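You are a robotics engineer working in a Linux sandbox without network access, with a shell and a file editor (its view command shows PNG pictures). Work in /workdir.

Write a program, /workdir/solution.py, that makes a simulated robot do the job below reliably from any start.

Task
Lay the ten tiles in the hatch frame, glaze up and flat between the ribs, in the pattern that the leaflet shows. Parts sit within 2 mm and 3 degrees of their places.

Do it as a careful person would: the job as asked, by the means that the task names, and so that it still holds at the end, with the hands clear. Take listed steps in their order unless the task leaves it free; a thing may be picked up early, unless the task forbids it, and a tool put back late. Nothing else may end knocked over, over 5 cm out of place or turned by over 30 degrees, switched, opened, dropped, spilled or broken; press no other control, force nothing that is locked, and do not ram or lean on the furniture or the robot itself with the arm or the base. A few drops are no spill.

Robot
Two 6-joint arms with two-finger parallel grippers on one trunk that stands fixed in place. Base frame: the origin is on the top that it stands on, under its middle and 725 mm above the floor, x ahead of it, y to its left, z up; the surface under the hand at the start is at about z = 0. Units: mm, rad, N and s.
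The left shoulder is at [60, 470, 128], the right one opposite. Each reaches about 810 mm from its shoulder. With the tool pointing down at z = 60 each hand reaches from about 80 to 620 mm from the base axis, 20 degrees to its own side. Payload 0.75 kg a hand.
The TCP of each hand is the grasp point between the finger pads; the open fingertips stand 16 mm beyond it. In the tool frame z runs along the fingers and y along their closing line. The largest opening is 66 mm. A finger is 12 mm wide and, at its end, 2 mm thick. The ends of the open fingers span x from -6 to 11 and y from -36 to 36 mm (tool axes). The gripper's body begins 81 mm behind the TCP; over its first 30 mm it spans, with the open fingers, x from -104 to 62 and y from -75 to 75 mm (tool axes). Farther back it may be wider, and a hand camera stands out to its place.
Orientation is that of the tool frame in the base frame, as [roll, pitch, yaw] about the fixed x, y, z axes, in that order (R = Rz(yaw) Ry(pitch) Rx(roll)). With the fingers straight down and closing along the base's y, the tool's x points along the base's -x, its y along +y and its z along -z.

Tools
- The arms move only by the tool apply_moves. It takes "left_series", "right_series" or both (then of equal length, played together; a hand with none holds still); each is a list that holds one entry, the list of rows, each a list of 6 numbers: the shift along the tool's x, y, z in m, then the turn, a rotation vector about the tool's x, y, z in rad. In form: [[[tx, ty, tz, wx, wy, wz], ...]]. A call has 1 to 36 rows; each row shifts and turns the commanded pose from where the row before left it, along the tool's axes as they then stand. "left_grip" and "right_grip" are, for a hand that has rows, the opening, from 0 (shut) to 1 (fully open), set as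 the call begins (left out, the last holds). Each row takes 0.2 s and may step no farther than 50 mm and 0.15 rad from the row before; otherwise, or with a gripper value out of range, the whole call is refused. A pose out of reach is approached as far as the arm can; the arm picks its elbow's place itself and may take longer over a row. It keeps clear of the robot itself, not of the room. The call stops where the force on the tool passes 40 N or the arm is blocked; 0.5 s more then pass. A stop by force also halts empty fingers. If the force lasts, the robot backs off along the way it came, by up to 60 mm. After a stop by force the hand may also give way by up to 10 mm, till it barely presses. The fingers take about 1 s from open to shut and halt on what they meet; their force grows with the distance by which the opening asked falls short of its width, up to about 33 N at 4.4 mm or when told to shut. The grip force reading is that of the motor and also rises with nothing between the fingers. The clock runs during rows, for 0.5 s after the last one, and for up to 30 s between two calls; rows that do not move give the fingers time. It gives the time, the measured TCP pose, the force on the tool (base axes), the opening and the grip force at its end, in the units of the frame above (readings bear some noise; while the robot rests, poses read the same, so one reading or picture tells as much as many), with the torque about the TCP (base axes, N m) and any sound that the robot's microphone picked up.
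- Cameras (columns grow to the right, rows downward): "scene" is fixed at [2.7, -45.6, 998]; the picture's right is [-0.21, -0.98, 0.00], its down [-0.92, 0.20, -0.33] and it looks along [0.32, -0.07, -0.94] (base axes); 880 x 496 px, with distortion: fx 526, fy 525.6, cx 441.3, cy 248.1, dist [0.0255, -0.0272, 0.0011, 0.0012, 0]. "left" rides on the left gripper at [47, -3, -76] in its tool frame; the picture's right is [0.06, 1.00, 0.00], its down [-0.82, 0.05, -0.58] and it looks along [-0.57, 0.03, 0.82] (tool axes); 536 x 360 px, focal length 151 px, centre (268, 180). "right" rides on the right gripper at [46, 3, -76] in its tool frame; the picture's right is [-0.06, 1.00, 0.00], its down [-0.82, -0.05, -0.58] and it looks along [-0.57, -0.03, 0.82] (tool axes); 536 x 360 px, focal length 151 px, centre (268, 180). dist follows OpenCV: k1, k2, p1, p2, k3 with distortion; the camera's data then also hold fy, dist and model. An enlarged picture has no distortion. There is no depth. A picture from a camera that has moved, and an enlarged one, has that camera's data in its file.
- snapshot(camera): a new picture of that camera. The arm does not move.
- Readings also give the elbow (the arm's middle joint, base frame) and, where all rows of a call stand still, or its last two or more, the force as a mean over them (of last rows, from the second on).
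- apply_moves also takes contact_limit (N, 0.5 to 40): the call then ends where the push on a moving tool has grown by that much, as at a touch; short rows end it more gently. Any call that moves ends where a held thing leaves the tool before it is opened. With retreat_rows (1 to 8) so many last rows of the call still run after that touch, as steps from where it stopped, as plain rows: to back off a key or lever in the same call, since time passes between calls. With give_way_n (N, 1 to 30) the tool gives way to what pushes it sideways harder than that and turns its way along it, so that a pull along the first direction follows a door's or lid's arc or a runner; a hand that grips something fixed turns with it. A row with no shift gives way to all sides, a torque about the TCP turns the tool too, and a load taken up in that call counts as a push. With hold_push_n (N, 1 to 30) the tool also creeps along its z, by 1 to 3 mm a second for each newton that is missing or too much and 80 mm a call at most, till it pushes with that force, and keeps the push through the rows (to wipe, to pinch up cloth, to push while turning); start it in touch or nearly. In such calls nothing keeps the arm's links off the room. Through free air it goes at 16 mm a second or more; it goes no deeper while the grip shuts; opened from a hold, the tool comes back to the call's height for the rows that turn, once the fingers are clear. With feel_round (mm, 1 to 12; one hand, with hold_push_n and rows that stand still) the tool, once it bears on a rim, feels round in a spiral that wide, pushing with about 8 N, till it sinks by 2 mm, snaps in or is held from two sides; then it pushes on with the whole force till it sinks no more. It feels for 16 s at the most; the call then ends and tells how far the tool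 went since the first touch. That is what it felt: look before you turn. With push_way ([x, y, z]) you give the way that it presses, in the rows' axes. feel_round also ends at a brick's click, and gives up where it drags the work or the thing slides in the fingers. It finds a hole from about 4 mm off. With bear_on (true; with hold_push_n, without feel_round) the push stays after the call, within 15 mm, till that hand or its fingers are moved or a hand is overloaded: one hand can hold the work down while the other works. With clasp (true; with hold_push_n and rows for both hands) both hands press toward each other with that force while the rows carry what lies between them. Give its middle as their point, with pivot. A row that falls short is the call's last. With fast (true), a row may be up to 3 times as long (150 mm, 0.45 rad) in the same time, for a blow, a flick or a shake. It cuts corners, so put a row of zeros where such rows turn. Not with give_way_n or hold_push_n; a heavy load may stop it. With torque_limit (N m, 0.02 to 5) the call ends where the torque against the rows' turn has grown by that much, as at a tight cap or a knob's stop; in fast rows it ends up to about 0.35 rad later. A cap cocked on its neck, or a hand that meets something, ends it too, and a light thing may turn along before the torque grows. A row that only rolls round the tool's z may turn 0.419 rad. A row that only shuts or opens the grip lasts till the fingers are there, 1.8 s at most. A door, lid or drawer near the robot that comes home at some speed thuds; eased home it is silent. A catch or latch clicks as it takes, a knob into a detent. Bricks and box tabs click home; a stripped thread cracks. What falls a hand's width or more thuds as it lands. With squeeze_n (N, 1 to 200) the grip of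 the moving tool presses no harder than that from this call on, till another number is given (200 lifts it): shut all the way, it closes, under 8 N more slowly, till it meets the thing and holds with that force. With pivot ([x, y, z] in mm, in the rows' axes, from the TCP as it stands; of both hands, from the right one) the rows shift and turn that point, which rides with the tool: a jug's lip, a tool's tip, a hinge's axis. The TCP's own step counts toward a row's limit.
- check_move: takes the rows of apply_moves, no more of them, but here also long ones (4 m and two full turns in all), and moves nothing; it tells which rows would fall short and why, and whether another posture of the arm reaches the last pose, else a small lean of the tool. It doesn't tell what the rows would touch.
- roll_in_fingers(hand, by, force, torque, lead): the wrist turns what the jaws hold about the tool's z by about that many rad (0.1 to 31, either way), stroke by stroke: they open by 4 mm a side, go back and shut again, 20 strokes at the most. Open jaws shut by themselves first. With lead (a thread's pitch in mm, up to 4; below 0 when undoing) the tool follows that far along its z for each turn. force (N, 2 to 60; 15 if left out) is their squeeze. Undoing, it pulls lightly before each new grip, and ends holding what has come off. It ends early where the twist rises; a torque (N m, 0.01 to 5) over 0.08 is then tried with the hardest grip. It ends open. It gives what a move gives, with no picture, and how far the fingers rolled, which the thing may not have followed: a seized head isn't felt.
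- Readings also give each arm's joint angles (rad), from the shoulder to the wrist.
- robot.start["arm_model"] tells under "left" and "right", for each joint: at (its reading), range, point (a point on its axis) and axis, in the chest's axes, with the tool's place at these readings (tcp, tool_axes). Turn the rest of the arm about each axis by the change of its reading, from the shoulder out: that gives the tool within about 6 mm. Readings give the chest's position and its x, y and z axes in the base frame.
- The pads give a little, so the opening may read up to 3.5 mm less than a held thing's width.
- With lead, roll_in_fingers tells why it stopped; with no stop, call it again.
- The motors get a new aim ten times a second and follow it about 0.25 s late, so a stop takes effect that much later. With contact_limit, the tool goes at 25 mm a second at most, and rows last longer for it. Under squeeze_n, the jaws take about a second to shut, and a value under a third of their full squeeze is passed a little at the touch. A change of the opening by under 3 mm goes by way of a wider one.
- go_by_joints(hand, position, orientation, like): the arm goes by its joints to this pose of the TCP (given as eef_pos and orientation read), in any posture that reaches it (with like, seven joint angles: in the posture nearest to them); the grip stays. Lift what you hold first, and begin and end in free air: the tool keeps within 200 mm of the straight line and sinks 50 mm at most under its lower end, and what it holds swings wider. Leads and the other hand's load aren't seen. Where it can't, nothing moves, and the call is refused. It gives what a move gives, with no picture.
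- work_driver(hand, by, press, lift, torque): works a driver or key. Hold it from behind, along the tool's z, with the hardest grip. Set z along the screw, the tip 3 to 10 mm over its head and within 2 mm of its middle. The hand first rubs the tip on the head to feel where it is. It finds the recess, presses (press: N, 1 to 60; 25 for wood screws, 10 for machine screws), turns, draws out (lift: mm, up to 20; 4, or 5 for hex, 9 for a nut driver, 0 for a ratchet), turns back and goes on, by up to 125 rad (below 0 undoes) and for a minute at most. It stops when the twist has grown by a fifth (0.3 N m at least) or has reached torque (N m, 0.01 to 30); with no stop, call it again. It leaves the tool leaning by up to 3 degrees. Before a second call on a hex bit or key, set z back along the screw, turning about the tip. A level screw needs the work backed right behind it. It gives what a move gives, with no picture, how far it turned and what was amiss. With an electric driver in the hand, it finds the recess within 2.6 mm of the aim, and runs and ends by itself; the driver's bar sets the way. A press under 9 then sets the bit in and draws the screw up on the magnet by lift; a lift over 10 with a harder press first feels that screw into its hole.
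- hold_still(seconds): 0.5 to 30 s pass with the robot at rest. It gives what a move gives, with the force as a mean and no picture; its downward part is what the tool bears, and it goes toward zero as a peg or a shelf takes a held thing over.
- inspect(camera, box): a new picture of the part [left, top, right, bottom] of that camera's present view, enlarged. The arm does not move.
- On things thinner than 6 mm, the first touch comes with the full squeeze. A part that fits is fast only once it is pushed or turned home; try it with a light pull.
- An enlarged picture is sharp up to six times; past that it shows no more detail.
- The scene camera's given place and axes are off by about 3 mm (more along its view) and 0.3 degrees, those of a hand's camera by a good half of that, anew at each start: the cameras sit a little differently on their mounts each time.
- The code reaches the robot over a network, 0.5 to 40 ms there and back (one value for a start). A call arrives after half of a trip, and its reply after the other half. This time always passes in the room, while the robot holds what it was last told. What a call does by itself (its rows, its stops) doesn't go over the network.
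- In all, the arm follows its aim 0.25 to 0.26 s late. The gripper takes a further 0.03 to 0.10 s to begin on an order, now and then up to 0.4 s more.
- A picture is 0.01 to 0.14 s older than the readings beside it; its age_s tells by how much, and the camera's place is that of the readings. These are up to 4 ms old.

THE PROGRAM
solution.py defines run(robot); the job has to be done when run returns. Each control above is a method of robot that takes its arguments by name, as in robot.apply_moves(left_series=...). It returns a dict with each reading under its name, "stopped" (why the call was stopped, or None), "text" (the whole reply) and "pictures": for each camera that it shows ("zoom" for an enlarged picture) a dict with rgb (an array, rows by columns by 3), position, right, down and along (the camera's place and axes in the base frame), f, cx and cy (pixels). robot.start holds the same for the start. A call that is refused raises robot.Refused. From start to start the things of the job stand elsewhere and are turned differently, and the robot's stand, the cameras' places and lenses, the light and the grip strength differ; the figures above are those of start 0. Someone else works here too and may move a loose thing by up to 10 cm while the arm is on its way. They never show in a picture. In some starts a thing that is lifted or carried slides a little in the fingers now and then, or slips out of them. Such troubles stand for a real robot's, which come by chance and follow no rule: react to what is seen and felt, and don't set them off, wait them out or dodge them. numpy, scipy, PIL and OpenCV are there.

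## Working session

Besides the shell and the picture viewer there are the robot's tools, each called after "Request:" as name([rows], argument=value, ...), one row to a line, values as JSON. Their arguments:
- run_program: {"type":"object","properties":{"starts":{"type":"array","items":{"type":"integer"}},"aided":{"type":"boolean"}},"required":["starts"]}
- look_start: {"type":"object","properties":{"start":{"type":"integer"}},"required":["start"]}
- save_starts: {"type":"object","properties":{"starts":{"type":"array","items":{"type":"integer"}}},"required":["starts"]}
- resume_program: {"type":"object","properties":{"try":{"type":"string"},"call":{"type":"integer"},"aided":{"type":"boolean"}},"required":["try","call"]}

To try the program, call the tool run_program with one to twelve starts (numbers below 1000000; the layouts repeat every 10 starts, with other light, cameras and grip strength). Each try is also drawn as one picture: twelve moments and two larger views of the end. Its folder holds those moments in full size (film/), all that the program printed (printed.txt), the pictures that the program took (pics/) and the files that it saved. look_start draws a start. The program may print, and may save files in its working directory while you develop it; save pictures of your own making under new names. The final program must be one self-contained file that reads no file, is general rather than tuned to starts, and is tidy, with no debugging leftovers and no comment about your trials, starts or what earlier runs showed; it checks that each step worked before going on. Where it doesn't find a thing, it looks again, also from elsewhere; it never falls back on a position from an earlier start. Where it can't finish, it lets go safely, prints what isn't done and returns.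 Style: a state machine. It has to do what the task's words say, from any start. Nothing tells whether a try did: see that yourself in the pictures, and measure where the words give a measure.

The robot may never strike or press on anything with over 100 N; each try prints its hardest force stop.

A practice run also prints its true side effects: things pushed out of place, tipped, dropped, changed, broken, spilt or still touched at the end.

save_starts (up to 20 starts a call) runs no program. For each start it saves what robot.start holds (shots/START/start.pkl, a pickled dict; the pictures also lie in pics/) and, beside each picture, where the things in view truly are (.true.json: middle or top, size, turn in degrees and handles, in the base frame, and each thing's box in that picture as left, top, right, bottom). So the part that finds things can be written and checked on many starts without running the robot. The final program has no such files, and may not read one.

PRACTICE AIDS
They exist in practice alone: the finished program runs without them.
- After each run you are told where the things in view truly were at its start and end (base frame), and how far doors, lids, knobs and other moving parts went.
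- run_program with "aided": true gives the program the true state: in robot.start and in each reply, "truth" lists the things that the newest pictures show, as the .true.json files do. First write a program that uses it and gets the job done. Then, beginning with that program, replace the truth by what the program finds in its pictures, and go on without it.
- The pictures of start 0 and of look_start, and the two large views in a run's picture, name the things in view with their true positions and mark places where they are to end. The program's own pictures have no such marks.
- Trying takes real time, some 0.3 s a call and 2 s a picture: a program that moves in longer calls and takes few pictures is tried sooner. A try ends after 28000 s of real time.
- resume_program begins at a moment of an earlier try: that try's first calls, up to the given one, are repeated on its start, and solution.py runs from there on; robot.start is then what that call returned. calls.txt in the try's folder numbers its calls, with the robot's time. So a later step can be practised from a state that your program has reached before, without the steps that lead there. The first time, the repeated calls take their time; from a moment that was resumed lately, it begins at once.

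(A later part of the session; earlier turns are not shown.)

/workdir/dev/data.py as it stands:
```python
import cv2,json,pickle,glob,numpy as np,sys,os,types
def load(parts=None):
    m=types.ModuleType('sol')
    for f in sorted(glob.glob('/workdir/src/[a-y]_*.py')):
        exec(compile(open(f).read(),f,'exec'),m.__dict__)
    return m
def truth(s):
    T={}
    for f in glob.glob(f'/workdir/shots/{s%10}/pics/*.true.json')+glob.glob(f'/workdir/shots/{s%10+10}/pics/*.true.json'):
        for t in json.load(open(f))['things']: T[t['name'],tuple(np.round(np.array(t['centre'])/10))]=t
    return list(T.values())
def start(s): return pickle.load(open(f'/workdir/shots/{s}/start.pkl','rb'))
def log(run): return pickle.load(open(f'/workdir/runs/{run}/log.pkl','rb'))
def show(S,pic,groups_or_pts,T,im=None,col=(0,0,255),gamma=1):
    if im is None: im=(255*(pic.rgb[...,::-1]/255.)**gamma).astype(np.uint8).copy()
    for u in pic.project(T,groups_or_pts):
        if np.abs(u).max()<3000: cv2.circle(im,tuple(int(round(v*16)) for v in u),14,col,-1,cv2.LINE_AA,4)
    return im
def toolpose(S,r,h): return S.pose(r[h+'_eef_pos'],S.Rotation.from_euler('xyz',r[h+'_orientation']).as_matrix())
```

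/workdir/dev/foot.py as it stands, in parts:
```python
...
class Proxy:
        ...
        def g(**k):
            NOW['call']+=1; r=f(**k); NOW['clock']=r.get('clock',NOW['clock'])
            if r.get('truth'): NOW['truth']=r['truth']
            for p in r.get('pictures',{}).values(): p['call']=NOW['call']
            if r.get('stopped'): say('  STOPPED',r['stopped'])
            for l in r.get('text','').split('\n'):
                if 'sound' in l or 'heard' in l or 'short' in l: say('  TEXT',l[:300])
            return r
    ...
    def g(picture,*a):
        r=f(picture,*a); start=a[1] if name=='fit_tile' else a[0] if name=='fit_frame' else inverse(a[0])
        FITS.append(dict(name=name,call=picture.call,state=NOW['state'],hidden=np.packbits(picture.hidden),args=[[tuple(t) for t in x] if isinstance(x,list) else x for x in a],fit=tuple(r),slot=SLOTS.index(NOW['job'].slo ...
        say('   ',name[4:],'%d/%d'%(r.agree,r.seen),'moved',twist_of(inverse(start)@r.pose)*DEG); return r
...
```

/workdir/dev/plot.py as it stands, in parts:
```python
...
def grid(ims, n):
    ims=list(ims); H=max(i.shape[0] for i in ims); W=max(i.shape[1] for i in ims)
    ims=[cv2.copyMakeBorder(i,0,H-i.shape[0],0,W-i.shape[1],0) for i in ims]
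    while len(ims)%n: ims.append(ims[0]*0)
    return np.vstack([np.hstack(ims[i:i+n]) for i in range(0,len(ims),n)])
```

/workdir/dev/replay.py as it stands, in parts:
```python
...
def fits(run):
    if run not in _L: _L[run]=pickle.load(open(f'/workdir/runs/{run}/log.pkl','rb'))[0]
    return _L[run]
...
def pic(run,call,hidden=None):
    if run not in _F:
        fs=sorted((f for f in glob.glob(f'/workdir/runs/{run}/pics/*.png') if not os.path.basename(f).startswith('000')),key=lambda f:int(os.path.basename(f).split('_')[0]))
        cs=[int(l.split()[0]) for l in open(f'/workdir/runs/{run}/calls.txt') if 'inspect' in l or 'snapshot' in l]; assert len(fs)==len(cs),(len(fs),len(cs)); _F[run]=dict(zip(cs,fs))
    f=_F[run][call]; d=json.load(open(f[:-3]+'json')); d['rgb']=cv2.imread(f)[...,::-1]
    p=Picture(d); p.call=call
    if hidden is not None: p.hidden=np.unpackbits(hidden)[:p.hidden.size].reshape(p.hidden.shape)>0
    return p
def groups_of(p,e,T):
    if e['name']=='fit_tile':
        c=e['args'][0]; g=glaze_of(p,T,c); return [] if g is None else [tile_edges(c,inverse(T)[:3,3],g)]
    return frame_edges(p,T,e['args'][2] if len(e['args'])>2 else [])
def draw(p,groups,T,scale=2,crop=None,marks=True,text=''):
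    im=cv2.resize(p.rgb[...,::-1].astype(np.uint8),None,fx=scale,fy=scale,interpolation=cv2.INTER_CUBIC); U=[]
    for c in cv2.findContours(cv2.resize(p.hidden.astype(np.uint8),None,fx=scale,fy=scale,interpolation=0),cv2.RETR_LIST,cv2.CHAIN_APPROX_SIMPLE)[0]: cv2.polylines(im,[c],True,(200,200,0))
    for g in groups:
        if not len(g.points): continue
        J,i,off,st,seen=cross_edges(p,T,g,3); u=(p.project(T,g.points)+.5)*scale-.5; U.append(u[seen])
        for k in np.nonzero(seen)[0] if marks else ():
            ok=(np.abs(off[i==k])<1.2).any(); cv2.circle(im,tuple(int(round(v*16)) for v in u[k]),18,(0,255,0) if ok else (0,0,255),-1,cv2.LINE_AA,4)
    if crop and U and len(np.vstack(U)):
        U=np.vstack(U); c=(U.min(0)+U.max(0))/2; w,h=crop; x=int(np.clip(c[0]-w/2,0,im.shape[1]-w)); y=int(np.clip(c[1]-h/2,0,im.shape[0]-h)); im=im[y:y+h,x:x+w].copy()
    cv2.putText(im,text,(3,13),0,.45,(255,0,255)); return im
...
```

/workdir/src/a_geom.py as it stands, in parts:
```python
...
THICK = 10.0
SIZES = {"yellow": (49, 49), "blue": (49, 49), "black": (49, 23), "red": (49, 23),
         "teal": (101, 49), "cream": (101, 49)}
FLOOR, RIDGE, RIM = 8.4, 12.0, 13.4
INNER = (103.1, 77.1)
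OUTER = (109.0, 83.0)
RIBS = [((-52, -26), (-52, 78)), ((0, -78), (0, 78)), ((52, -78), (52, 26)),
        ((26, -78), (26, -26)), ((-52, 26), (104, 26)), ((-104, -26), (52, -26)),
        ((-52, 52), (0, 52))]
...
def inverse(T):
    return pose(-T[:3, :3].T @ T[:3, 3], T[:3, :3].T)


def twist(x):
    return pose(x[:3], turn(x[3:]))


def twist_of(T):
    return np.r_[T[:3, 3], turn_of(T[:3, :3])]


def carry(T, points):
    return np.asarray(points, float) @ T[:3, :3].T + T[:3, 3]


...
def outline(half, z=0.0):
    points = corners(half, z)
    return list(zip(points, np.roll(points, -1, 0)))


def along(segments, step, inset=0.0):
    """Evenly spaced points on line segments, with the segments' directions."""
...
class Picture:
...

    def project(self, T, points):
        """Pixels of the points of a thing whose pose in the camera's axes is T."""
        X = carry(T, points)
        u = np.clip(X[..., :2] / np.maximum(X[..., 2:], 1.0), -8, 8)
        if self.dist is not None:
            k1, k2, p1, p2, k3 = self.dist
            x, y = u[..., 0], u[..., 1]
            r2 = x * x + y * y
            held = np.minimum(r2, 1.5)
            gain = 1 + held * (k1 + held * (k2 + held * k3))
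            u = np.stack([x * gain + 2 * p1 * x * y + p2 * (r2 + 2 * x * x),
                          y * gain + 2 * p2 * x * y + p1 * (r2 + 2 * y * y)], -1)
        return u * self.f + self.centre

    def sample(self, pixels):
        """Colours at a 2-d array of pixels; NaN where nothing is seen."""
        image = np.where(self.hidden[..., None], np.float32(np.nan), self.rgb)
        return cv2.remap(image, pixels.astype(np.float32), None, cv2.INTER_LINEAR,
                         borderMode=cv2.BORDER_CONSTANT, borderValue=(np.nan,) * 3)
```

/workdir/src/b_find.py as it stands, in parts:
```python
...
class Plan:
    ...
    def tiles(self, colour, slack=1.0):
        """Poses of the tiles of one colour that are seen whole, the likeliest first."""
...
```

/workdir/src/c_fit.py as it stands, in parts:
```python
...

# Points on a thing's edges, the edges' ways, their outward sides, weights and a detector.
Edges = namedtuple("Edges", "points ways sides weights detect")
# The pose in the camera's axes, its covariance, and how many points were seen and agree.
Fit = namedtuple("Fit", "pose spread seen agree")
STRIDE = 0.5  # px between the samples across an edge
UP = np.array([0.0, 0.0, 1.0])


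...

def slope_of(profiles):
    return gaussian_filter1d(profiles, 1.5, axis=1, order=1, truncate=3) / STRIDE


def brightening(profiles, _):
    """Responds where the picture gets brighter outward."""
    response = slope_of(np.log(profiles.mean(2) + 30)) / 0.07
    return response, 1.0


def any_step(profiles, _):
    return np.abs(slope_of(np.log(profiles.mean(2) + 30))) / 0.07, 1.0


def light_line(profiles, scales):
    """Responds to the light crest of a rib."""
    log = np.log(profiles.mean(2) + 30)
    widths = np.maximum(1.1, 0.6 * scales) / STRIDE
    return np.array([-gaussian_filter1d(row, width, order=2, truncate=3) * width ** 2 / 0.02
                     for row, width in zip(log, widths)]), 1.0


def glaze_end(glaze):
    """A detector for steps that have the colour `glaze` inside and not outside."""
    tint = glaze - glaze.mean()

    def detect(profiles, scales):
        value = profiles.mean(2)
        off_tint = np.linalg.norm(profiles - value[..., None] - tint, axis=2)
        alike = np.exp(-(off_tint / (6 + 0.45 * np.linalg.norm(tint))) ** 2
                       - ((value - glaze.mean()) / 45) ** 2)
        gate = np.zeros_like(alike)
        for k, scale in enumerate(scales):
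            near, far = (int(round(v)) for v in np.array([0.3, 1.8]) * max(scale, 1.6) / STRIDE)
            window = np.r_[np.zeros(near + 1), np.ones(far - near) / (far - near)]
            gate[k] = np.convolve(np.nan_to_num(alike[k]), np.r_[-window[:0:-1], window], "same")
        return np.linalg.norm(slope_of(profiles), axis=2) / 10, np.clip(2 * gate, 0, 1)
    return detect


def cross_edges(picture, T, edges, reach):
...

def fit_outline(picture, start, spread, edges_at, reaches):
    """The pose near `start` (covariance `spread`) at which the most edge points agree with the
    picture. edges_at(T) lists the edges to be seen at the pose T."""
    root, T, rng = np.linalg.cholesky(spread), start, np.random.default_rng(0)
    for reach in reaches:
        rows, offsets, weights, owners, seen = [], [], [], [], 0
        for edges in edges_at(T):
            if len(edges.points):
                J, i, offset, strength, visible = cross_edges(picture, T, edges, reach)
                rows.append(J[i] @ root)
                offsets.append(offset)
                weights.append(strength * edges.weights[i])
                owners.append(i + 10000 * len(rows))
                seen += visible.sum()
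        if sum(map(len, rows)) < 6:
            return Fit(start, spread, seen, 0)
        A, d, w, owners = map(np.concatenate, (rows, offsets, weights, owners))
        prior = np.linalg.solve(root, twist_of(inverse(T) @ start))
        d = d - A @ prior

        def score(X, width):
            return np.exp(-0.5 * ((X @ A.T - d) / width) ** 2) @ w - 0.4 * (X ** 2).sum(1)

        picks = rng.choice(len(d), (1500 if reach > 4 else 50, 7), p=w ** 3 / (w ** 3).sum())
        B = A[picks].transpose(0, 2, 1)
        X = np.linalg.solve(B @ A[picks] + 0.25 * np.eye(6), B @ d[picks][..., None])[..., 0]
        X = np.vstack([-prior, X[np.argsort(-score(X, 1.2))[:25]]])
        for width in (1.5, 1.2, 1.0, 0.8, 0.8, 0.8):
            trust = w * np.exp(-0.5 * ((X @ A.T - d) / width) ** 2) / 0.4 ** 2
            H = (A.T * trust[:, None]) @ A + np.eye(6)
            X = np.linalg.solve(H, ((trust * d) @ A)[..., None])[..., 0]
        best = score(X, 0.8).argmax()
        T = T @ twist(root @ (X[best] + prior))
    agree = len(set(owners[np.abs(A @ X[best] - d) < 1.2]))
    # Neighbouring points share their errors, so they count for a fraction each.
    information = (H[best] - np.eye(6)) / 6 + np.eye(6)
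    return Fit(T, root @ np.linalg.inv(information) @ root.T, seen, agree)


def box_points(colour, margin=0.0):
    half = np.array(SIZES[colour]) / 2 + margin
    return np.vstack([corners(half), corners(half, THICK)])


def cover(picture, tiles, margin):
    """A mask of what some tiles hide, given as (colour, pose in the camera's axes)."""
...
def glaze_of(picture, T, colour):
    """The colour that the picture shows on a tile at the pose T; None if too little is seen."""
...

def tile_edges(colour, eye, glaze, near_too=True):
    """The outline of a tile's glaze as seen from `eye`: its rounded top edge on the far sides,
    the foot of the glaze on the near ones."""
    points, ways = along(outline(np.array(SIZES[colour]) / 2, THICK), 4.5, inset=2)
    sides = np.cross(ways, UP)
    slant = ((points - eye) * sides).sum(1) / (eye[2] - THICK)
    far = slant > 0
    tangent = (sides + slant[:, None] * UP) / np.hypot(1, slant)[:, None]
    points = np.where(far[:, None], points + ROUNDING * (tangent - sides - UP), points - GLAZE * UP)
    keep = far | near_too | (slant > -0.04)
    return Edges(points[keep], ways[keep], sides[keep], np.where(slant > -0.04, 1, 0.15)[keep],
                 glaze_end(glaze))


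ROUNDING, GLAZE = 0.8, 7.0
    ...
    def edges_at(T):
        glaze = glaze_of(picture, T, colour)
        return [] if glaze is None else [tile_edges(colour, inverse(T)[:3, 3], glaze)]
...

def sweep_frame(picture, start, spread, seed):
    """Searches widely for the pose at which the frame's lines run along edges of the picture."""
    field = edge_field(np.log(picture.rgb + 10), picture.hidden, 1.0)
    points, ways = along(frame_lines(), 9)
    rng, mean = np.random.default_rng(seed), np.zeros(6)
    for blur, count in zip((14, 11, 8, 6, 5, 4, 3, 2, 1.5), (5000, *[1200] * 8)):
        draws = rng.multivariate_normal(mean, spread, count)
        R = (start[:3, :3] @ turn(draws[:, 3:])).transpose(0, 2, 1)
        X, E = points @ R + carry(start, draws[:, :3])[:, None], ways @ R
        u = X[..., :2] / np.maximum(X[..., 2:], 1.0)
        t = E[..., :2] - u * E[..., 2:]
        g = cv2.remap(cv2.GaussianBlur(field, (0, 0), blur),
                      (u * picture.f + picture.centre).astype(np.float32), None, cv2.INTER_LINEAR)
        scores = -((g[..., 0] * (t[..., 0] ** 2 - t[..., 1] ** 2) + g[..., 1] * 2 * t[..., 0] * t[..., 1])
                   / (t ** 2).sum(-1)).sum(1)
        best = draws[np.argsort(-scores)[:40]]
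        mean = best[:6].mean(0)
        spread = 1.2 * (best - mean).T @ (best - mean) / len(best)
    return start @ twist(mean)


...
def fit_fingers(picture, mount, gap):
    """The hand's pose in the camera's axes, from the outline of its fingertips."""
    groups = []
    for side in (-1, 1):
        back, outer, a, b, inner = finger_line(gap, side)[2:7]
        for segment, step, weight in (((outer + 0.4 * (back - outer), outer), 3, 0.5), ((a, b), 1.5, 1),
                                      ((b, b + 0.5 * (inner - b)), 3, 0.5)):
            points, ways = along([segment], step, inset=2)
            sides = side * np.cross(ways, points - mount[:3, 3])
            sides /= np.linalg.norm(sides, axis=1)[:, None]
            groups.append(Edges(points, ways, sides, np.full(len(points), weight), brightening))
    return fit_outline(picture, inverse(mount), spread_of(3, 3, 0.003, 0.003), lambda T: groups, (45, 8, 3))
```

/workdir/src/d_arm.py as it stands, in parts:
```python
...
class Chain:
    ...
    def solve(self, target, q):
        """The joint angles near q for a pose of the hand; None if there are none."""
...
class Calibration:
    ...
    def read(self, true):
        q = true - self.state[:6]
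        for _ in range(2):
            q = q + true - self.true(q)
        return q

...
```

View /workdir/v/a.png

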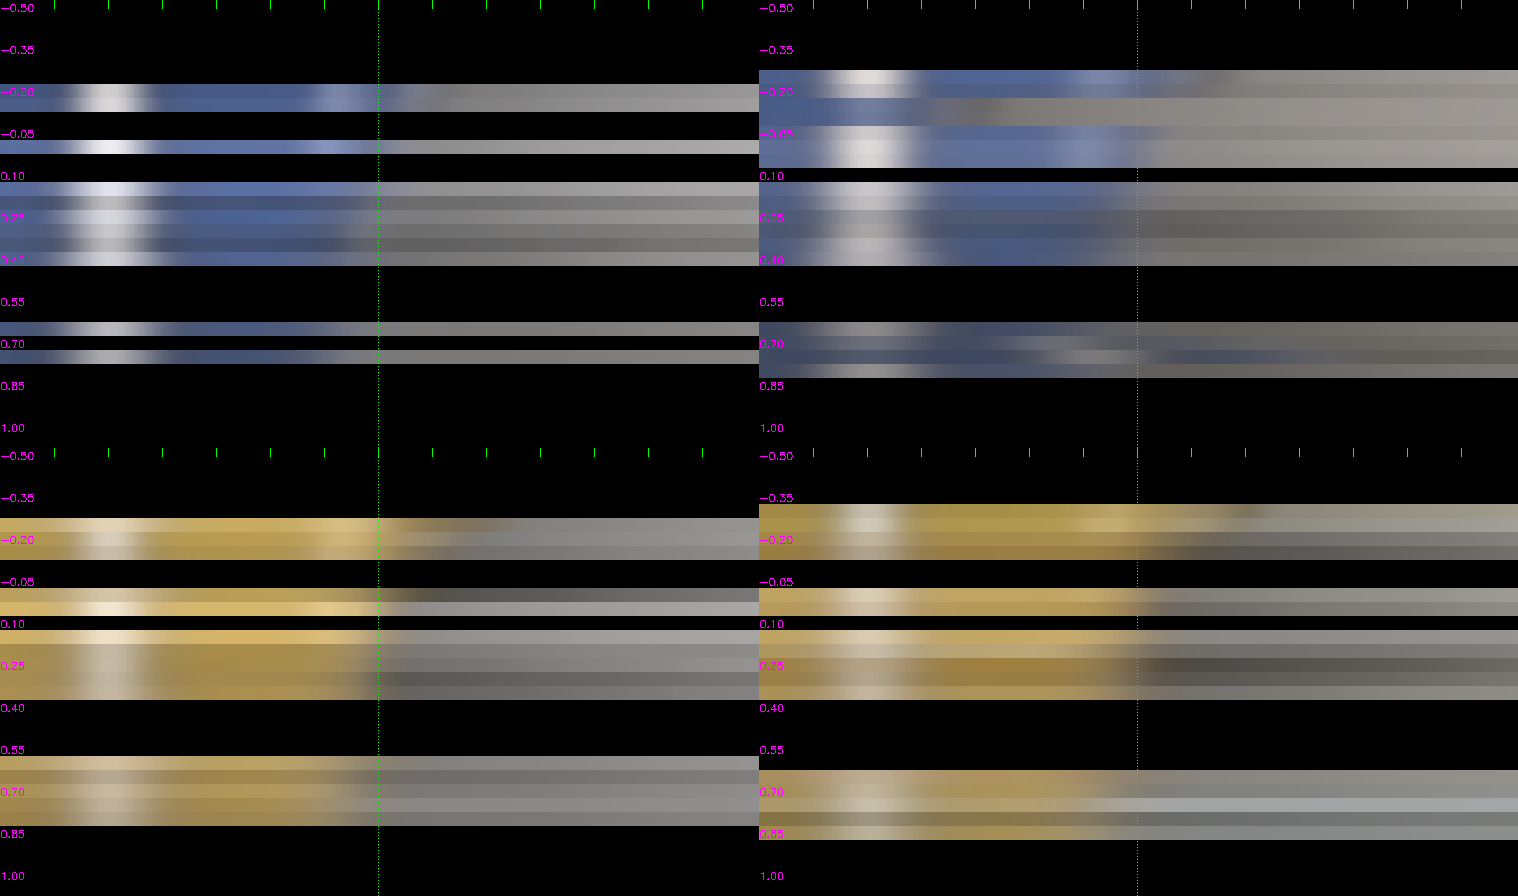

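```bash
cd /workdir && cp -r src v/src_009 && python3 - <<'E'
f='src/c_fit.py'; s=open(f).read()
def between(a,b,new):
    global s
    i=s.index(a); j=s.index(b,i); s=s[:i]+new+s[j:]
between("# Points on a thing's edges","# The pose in the camera's",'''# Points on a thing's edges, 1 mm apart, the edges' ways, their outward sides, weights and a detector.
Edges = namedtuple("Edges", "points ways sides weights detect")
''')
s=s.replace('''STRIDE = 0.5  # px between the samples across an edge
''','''STRIDE = 0.5  # px between the samples across an edge
PITCH = 6.0  # px between the places where an edge is crossed
''')
between("def slope_of","def fit_outline",'''def slope_of(profiles):
    return gaussian_filter1d(profiles, 1.5, axis=1, order=1, truncate=3) / STRIDE


def light_of(rgb):
    return (rgb / 255) ** 2.2


def either_side(signal, scales):
    """The means of a signal over some 2 mm inside and outside of each sample."""
    inside, outside = np.zeros_like(signal), np.zeros_like(signal)
    for k, scale in enumerate(scales):
        near, far = (int(round(v)) for v in np.array([0.4, 2.2]) * max(scale, 1.5) / STRIDE)
        window = np.r_[np.zeros(far + near + 1), np.ones(far - near) / (far - near)]
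        inside[k], outside[k] = (np.convolve(np.nan_to_num(signal[k]), w, "same") for w in (window, window[::-1]))
    return inside, outside


# A detector takes the colours across an edge and the px per mm. It gives a response that peaks
# at the edge, and a gate from 0 to 1 for how well the surroundings suit that edge.

def brightening(profiles, _):
    return slope_of(np.log(profiles.mean(2) + 30)) / 0.07, 1.0


def any_step(profiles, _):
    return np.abs(slope_of(np.log(profiles.mean(2) + 30))) / 0.07 - 0.15, 1.0


def light_line(profiles, scales):
    log = np.log(profiles.mean(2) + 30)
    widths = np.maximum(1.1, 0.6 * scales) / STRIDE
    return np.array([-gaussian_filter1d(row, width, order=2, truncate=3) * width ** 2 / 0.02
                     for row, width in zip(log, widths)]), 1.0


def black_end(profiles, scales):
    light = light_of(profiles).mean(2) + 0.006
    inside, outside = either_side(light, scales)
    gate = np.clip((outside / (inside + 1e-6) - 1.1) / 0.5, 0, 1)
    return slope_of(light) / np.nan_to_num(light).mean(1, keepdims=True).clip(0.01) / 0.08, gate


def tint_end(glaze, grey):
    """A detector for the end of a glaze's tint, which neither shadows nor reflections change much."""
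    def tint_of(rgb):
        light = light_of(rgb) / grey
        return light - light.mean(-1, keepdims=True)

    strength = np.linalg.norm(tint_of(glaze)) + 1e-4
    hue = tint_of(glaze) / strength

    def detect(profiles, scales):
        tint = tint_of(profiles) / strength
        off_hue = np.abs(tint @ np.cross(hue, np.ones(3) / np.sqrt(3)))
        signal = np.maximum(0, tint @ hue - np.maximum(0, 1.5 * off_hue - 0.2))
        inside, outside = either_side(signal, scales)
        return -slope_of(signal) / 0.06, np.clip(((inside - outside) / (inside + 0.05) - 0.25) / 0.35, 0, 1)
    return detect


def thinned(picture, T, edges):
    """The edge points that are in the picture, evenly spaced there."""
    at = picture.project(T, edges.points)
    run = np.cumsum(np.linalg.norm(picture.project(T, edges.points + edges.ways) - at, axis=1))
    keep = (np.diff(run // PITCH, prepend=0) > 0) & (edges.weights > 0)
    keep &= ((at > 0) & (at < picture.hidden.shape[::-1])).all(1)
    return Edges(*(part[keep] for part in edges[:4]), edges.detect)


def cross_edges(picture, T, edges, reach):
    """Looks across each edge point. Gives the pixel shift per twist, and the candidates:
    for each its point's number, its offset in px and its strength."""
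    at = picture.project(T, edges.points)
    tangent = picture.project(T, edges.points + edges.ways) - at
    tangent /= np.linalg.norm(tangent, axis=1)[:, None]
    normal = np.c_[-tangent[:, 1], tangent[:, 0]]
    scales = ((picture.project(T, edges.points + edges.sides) - at) * normal).sum(1)
    normal *= np.where(scales < 0, -1, 1)[:, None]
    steps = np.arange(-reach - 14, reach + 14.1, STRIDE)
    pixels = (at[:, None, None] + steps[:, None, None] * normal[:, None, None]
              + np.linspace(-0.6, 0.6, 7)[:, None] * PITCH * tangent[:, None, None])
    profiles = picture.sample(pixels.reshape(len(at), -1, 2)).reshape(len(at), -1, 7, 3).mean(2)
    response, gate = edges.detect(profiles, np.clip(np.abs(scales), 0.3, 5))
    strength = np.nan_to_num(np.maximum(response, 0) / (1 + np.abs(response)) * gate)
    a, b, c = response[:, :-2], response[:, 1:-1], response[:, 2:]
    i, k = np.nonzero((b > a) & (b >= c) & (strength[:, 1:-1] > 0.15) & (np.abs(steps[1:-1]) <= reach))
    offsets = steps[k + 1] + STRIDE * 0.5 * (a - c)[i, k] / (a - 2 * b + c)[i, k]
    X = carry(T, edges.points)
    pull = np.c_[normal, -(normal * X[:, :2]).sum(1) / X[:, 2]] * picture.f[0] / X[:, 2:] @ T[:3, :3]
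    seen = np.isfinite(response[:, len(steps) // 2])
    return np.c_[pull, np.cross(edges.points, pull)], i, offsets, strength[i, k + 1], seen


''')
between("def fit_outline","def box_points",'''def fit_outline(picture, start, spread, edges_at, reaches):
    """The pose near `start` (covariance `spread`) at which the most edge points agree with the
    picture. edges_at(T) lists the edges to be seen at the pose T."""
    root, T, rng = np.linalg.cholesky(spread), start, np.random.default_rng(0)
    for reach in reaches:
        rows, offsets, strengths, worths, owners, seen = [], [], [], [], [], 0
        for edges in edges_at(T):
            edges = thinned(picture, T, edges)
            if len(edges.points):
                J, i, offset, strength, visible = cross_edges(picture, T, edges, reach)
                rows.append(J[i] @ root)
                offsets.append(offset)
                strengths.append(strength)
                worths.append(edges.weights[i])
                owners.append(i + 10000 * len(rows))
                seen += edges.weights[visible].sum()
        if sum(map(len, rows)) < 6:
            return Fit(start, spread, seen, 0)
        A, d, w, worths, owners = map(np.concatenate, (rows, offsets, strengths, worths, owners))
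        prior = np.linalg.solve(root, twist_of(inverse(T) @ start))
        d, w = d - A @ prior, w * worths

        def score(X, width):
            return np.exp(-0.5 * ((X @ A.T - d) / width) ** 2) @ w - 0.5 * (X ** 2).sum(1)

        picks = rng.choice(len(d), (1500 if reach > 4 else 50, 7), p=w ** 2 / (w ** 2).sum())
        B = A[picks].transpose(0, 2, 1)
        X = np.linalg.solve(B @ A[picks] + 0.25 * np.eye(6), B @ d[picks][..., None])[..., 0]
        X = np.vstack([-prior, X[np.argsort(-score(X, 1.2))[:25]]])
        for width in (1.5, 1.2, 1.0, 0.8, 0.8, 0.8):
            trust = w * np.exp(-0.5 * ((X @ A.T - d) / width) ** 2) / SCATTER ** 2
            H = (A.T * trust[:, None]) @ A + np.eye(6)
            X = np.linalg.solve(H, ((trust * d) @ A)[..., None])[..., 0]
        best = score(X, 0.8).argmax()
        T = T @ twist(root @ (X[best] + prior))
    close = np.abs(A @ X[best] - d) < 1.2
    agree = sum(dict(zip(owners[close], worths[close])).values())
    return Fit(T, root @ np.linalg.inv(H[best]) @ root.T, seen, agree)


''')
s=s.replace("UP = np.array","SCATTER = 1.0  # px; more than one point's noise, since neighbouring points share their errors\nUP = np.array")
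between("def tile_edges","def sweep_frame",'''def edges_of(segments, eye, inset):
    """Points on level edges, their ways, outward sides, and the slant at which `eye` sees them:
    above zero it looks over the edge from inside."""
    points, ways = along(segments, 1.0, inset)
    sides = np.cross(ways, UP)
    return points, ways, sides, ((points - eye) * sides).sum(1) / (eye[2] - points[:, 2])


def tile_edges(picture, T, colour, near=0.15):
    """A tile's rounded top edge, and the white border of a square one. The sides that face the
    camera are less sharp, and have the weight `near`."""
    glaze, eye, half = glaze_of(picture, T, colour), inverse(T)[:3, 3], np.array(SIZES[colour]) / 2
    if glaze is None:
        return []
    points, ways, sides, slant = edges_of(outline(half, THICK), eye, 2.5)
    inward = 0.08 + ROUNDING * (1 + slant - np.hypot(1, slant)) * np.where(slant > 0, 1, 0.5)
    if colour == "black":
        inward = np.where(slant > 0, inward, 0.08 + FLANK * slant)
    groups = [Edges(points - inward[:, None] * sides, ways, sides, np.where(slant > -0.06, 1, near),
                    black_end if colour == "black" else tint_end(glaze, picture.grey()))]
    if half[0] == half[1]:
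        points, ways, sides, _ = edges_of(outline(half - BORDER, THICK), eye, 2.5)
        groups.append(Edges(points, ways, sides, np.ones(len(points)), light_line))
    return groups


def fit_tile(picture, colour, start, spread, reaches=(14, 4, 3)):
    return fit_outline(picture, start, spread, lambda T: tile_edges(picture, T, colour), reaches)


def frame_edges(picture, T, laid):
    """Ribs, rim and the tiles `laid`, given as (colour, pose in the frame)."""
    eye = inverse(T)[:3, 3]
    covered = cover(picture, [(colour, T @ place) for colour, place in laid], 1.0)

    def clear(points, ways, sides, weights, detect):
        u = np.clip(np.round(picture.project(T, points)).astype(int), 0, np.array(covered.shape[::-1]) - 1)
        return Edges(points, ways, sides, weights * ~covered[u[:, 1], u[:, 0]], detect)

    points, ways, sides, slant = edges_of([((*a, CREST), (*b, CREST)) for a, b in RIBS], eye, 0)
    between_crossings = np.abs((points * ways).sum(1) % 26 - 13) < 10
    groups = [clear(points, ways, sides, 1.0 * between_crossings, light_line)]
    points, ways, sides, slant = edges_of(outline(INNER, WALL), eye, 4)
    groups.append(clear(points, ways, sides, np.where(slant > 0.1, 0.7, 0.4), brightening))
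    points, ways, sides, slant = edges_of(outline(OUTER, RIM), eye, 4)
    groups.append(clear(points, ways, sides, 0.4 * (slant > 0), any_step))
    for colour, place in laid:
        R = place[:3, :3].T
        groups += [Edges(carry(place, e.points), e.ways @ R, e.sides @ R, 0.15 * e.weights, e.detect)
                   for e in tile_edges(picture, T @ place, colour, near=0)]
    return groups


def fit_frame(picture, start, spread, laid=(), reaches=(14, 5, 3)):
    return fit_outline(picture, start, spread, lambda T: frame_edges(picture, T, laid), reaches)


''')
s=s.replace('''        for segment, step, weight in (((outer + 0.4 * (back - outer), outer), 3, 0.5), ((a, b), 1.5, 1),
                                      ((b, b + 0.5 * (inner - b)), 3, 0.5)):
            points, ways = along([segment], step, inset=2)''','''        for segment, weight in (((outer + 0.4 * (back - outer), outer), 0.5), ((a, b), 1),
                                ((b, b + 0.5 * (inner - b)), 0.5)):
            points, ways = along([segment], 1.0, inset=1.5)''')
open(f,'w').write(s)
f='src/a_geom.py'; s=open(f).read()
s=s.replace("FLOOR, RIDGE, RIM = 8.4, 12.0, 13.4\n","""ROUNDING = 1.45  # of a tile's top edges
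FLANK = 7.5  # the height of its sides that shows from above
BORDER = 5.05  # from a square tile's side to its white line
FLOOR, RIDGE, RIM = 8.4, 12.0, 13.4
CREST, WALL = 11.0, 11.7  # heights of a rib's light line, and of the top of the rim's inner wall
""")
s=s.replace('''    def project(self''','''    def grey(self):
        """The colour of the light: that of the picture's least coloured parts."""
        light = (self.rgb[::5, ::5].reshape(-1, 3) / 255) ** 2.2
        light = light[(light.min(1) > 0.04) & (light.max(1) < 0.9)]
        shares, grey = light / light.mean(1, keepdims=True), np.ones(3)
        for limit in (0.3, 0.15, 0.08):
            near = shares[np.abs(shares - grey).max(1) < limit]
            grey = np.median(near, 0) if len(near) else grey
        return grey

    def project(self''')
open(f,'w').write(s)
f='dev/replay.py'; s=open(f).read()
s=s.replace("        c=e['args'][0]; g=glaze_of(p,T,c); return [] if g is None else [tile_edges(c,inverse(T)[:3,3],g)]","        return tile_edges(p,T,e['args'][0])")
s=s.replace("        if not len(g.points): continue\n","        g=thinned(p,T,g)\n        if not len(g.points): continue\n")
open(f,'w').write(s)
E
cat > dev/t_tile.py <<'E'
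from replay import *; import time
runs=sys.argv[1:] or ['009_start2','009_start7']; R=[]; t0=time.time()
for run in runs:
    seen=set()
    for e in fits(run):
        if e['name']!='fit_tile' or e['call'] in seen: continue
        seen.add(e['call']); c,start_,spread=e['args'][:3]; p=pic(run,e['call'],e['hidden'])
        if e['state']!='approach' and e['state']!='check' and c!='black': p.hidden[:]=False
        f=fit_tile(p,c,start_,spread); R.append((run,e['call'],e['state'],c,f,p.hidden.any(),e))
print(len(R),'%.0fs'%(time.time()-t0))
pickle.dump([(r[0],r[1],r[2],r[3],tuple(r[4]),r[5]) for r in R],open('../v/tiles.pkl','wb'))
for c in SIZES:
    for st in(('approach',),('grasp',),('set_down','carry_over','recover'),('lay',),('check',)):
        x=np.array([r[4].agree/max(r[4].seen,1) for r in R if r[3]==c and r[2] in st]); n=[r[4].seen for r in R if r[3]==c and r[2] in st]
        if len(x): print(c,st[0],len(x),'seen %.0f'%np.median(n),'share',np.percentile(100*x,[0,10,50]))
R.sort(key=lambda r:r[4].agree/max(r[4].seen,1)); ims=[]; last=[]
for run,call,state,c,f,m,e in R:
    if any(r==run and abs(k-call)<25 for r,k in last): continue
    last.append((run,call)); p=pic(run,call,e['hidden'] if m else None)
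    ims.append(draw(p,tile_edges(p,f.pose,c),f.pose,2,(380,330),True,f'{run[-7:]} {call} {state} {f.agree:.0f}/{f.seen:.0f}'))
    if len(ims)==12: break
cv2.imwrite('../v/a.png',grid(ims,4))
E
cd dev && python3 t_tile.py
```

```text
501 37s
yellow approach 12 seen 111 share [ 70.3 100.  100. ]
yellow grasp 24 seen 101 share [ 97.2  99.3 100. ]
yellow set_down 3 seen 110 share [85.4 88.  98.3]
yellow lay 4 seen 110 share [99.7 99.7 99.8]
yellow check 1 seen 132 share [100. 100. 100.]
blue approach 10 seen 115 share [ 99.1  99.9 100. ]
blue grasp 29 seen 103 share [96.8 98.6 99.9]
blue set_down 1 seen 112 share [94.3 94.3 94.3]
blue lay 5 seen 111 share [94.5 94.5 95.5]
blue check 1 seen 127 share [100. 100. 100.]
black approach 26 seen 28 share [88.6 97.2 99.5]
black grasp 44 seen 32 share [59.3 68.6 96.4]
black set_down 4 seen 21 share [ 95.5  96.9 100. ]
black lay 18 seen 21 share [69.4 95.3 95.5]
black check 2 seen 43 share [86.8 87.8 91.8]
red approach 15 seen 30 share [ 95.6  97.7 100. ]
red grasp 44 seen 39 share [74.3 88.8 97.3]
red set_down 16 seen 40 share [62.  69.4 84.9]
red lay 25 seen 34 share [ 87.4  89.7 100. ]
red check 3 seen 49 share [91.3 92.7 98.1]
teal approach 13 seen 94 share [ 90.7  95.7 100. ]
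teal grasp 59 seen 124 share [90.2 92.8 99.2]
teal set_down 22 seen 124 share [79.4 83.9 87.5]
teal lay 29 seen 125 share [86.3 87.2 91.7]
teal check 2 seen 100 share [99.  99.1 99.5]
cream approach 18 seen 90 share [ 97.9  99.  100. ]
cream grasp 47 seen 118 share [ 98.2 100.  100. ]
cream set_down 14 seen 118 share [100. 100. 100.]
cream lay 9 seen 126 share [ 99.2  99.8 100. ]
cream check 1 seen 96 share [100. 100. 100.]
```

```bash
cd /workdir; ls; ls src dev; wc -l src/*
```

```text
__pycache__
dev
pics
runs
shots
solution.py
src
start0
v
dev:
an1.py
an2.py
an3.py
an4.py
an5.py
an6.py
an7.py
base.py
brief.py
build.sh
data.py
exp_ctl.py
fit0.py
foot.py
kin.py
leaf.py
plot.py
replay.py
st1.py
st2.py
st3.py
t.py
t_cal.py
t_find.py
t_plan.py
t_res.py
t_tile.py

src:
a_geom.py
b_find.py
c_fit.py
d_arm.py
e_plan.py
f_job.py
  167 src/a_geom.py
  106 src/b_find.py
  287 src/c_fit.py
  297 src/d_arm.py
  155 src/e_plan.py
  398 src/f_job.py
 1410 total
```

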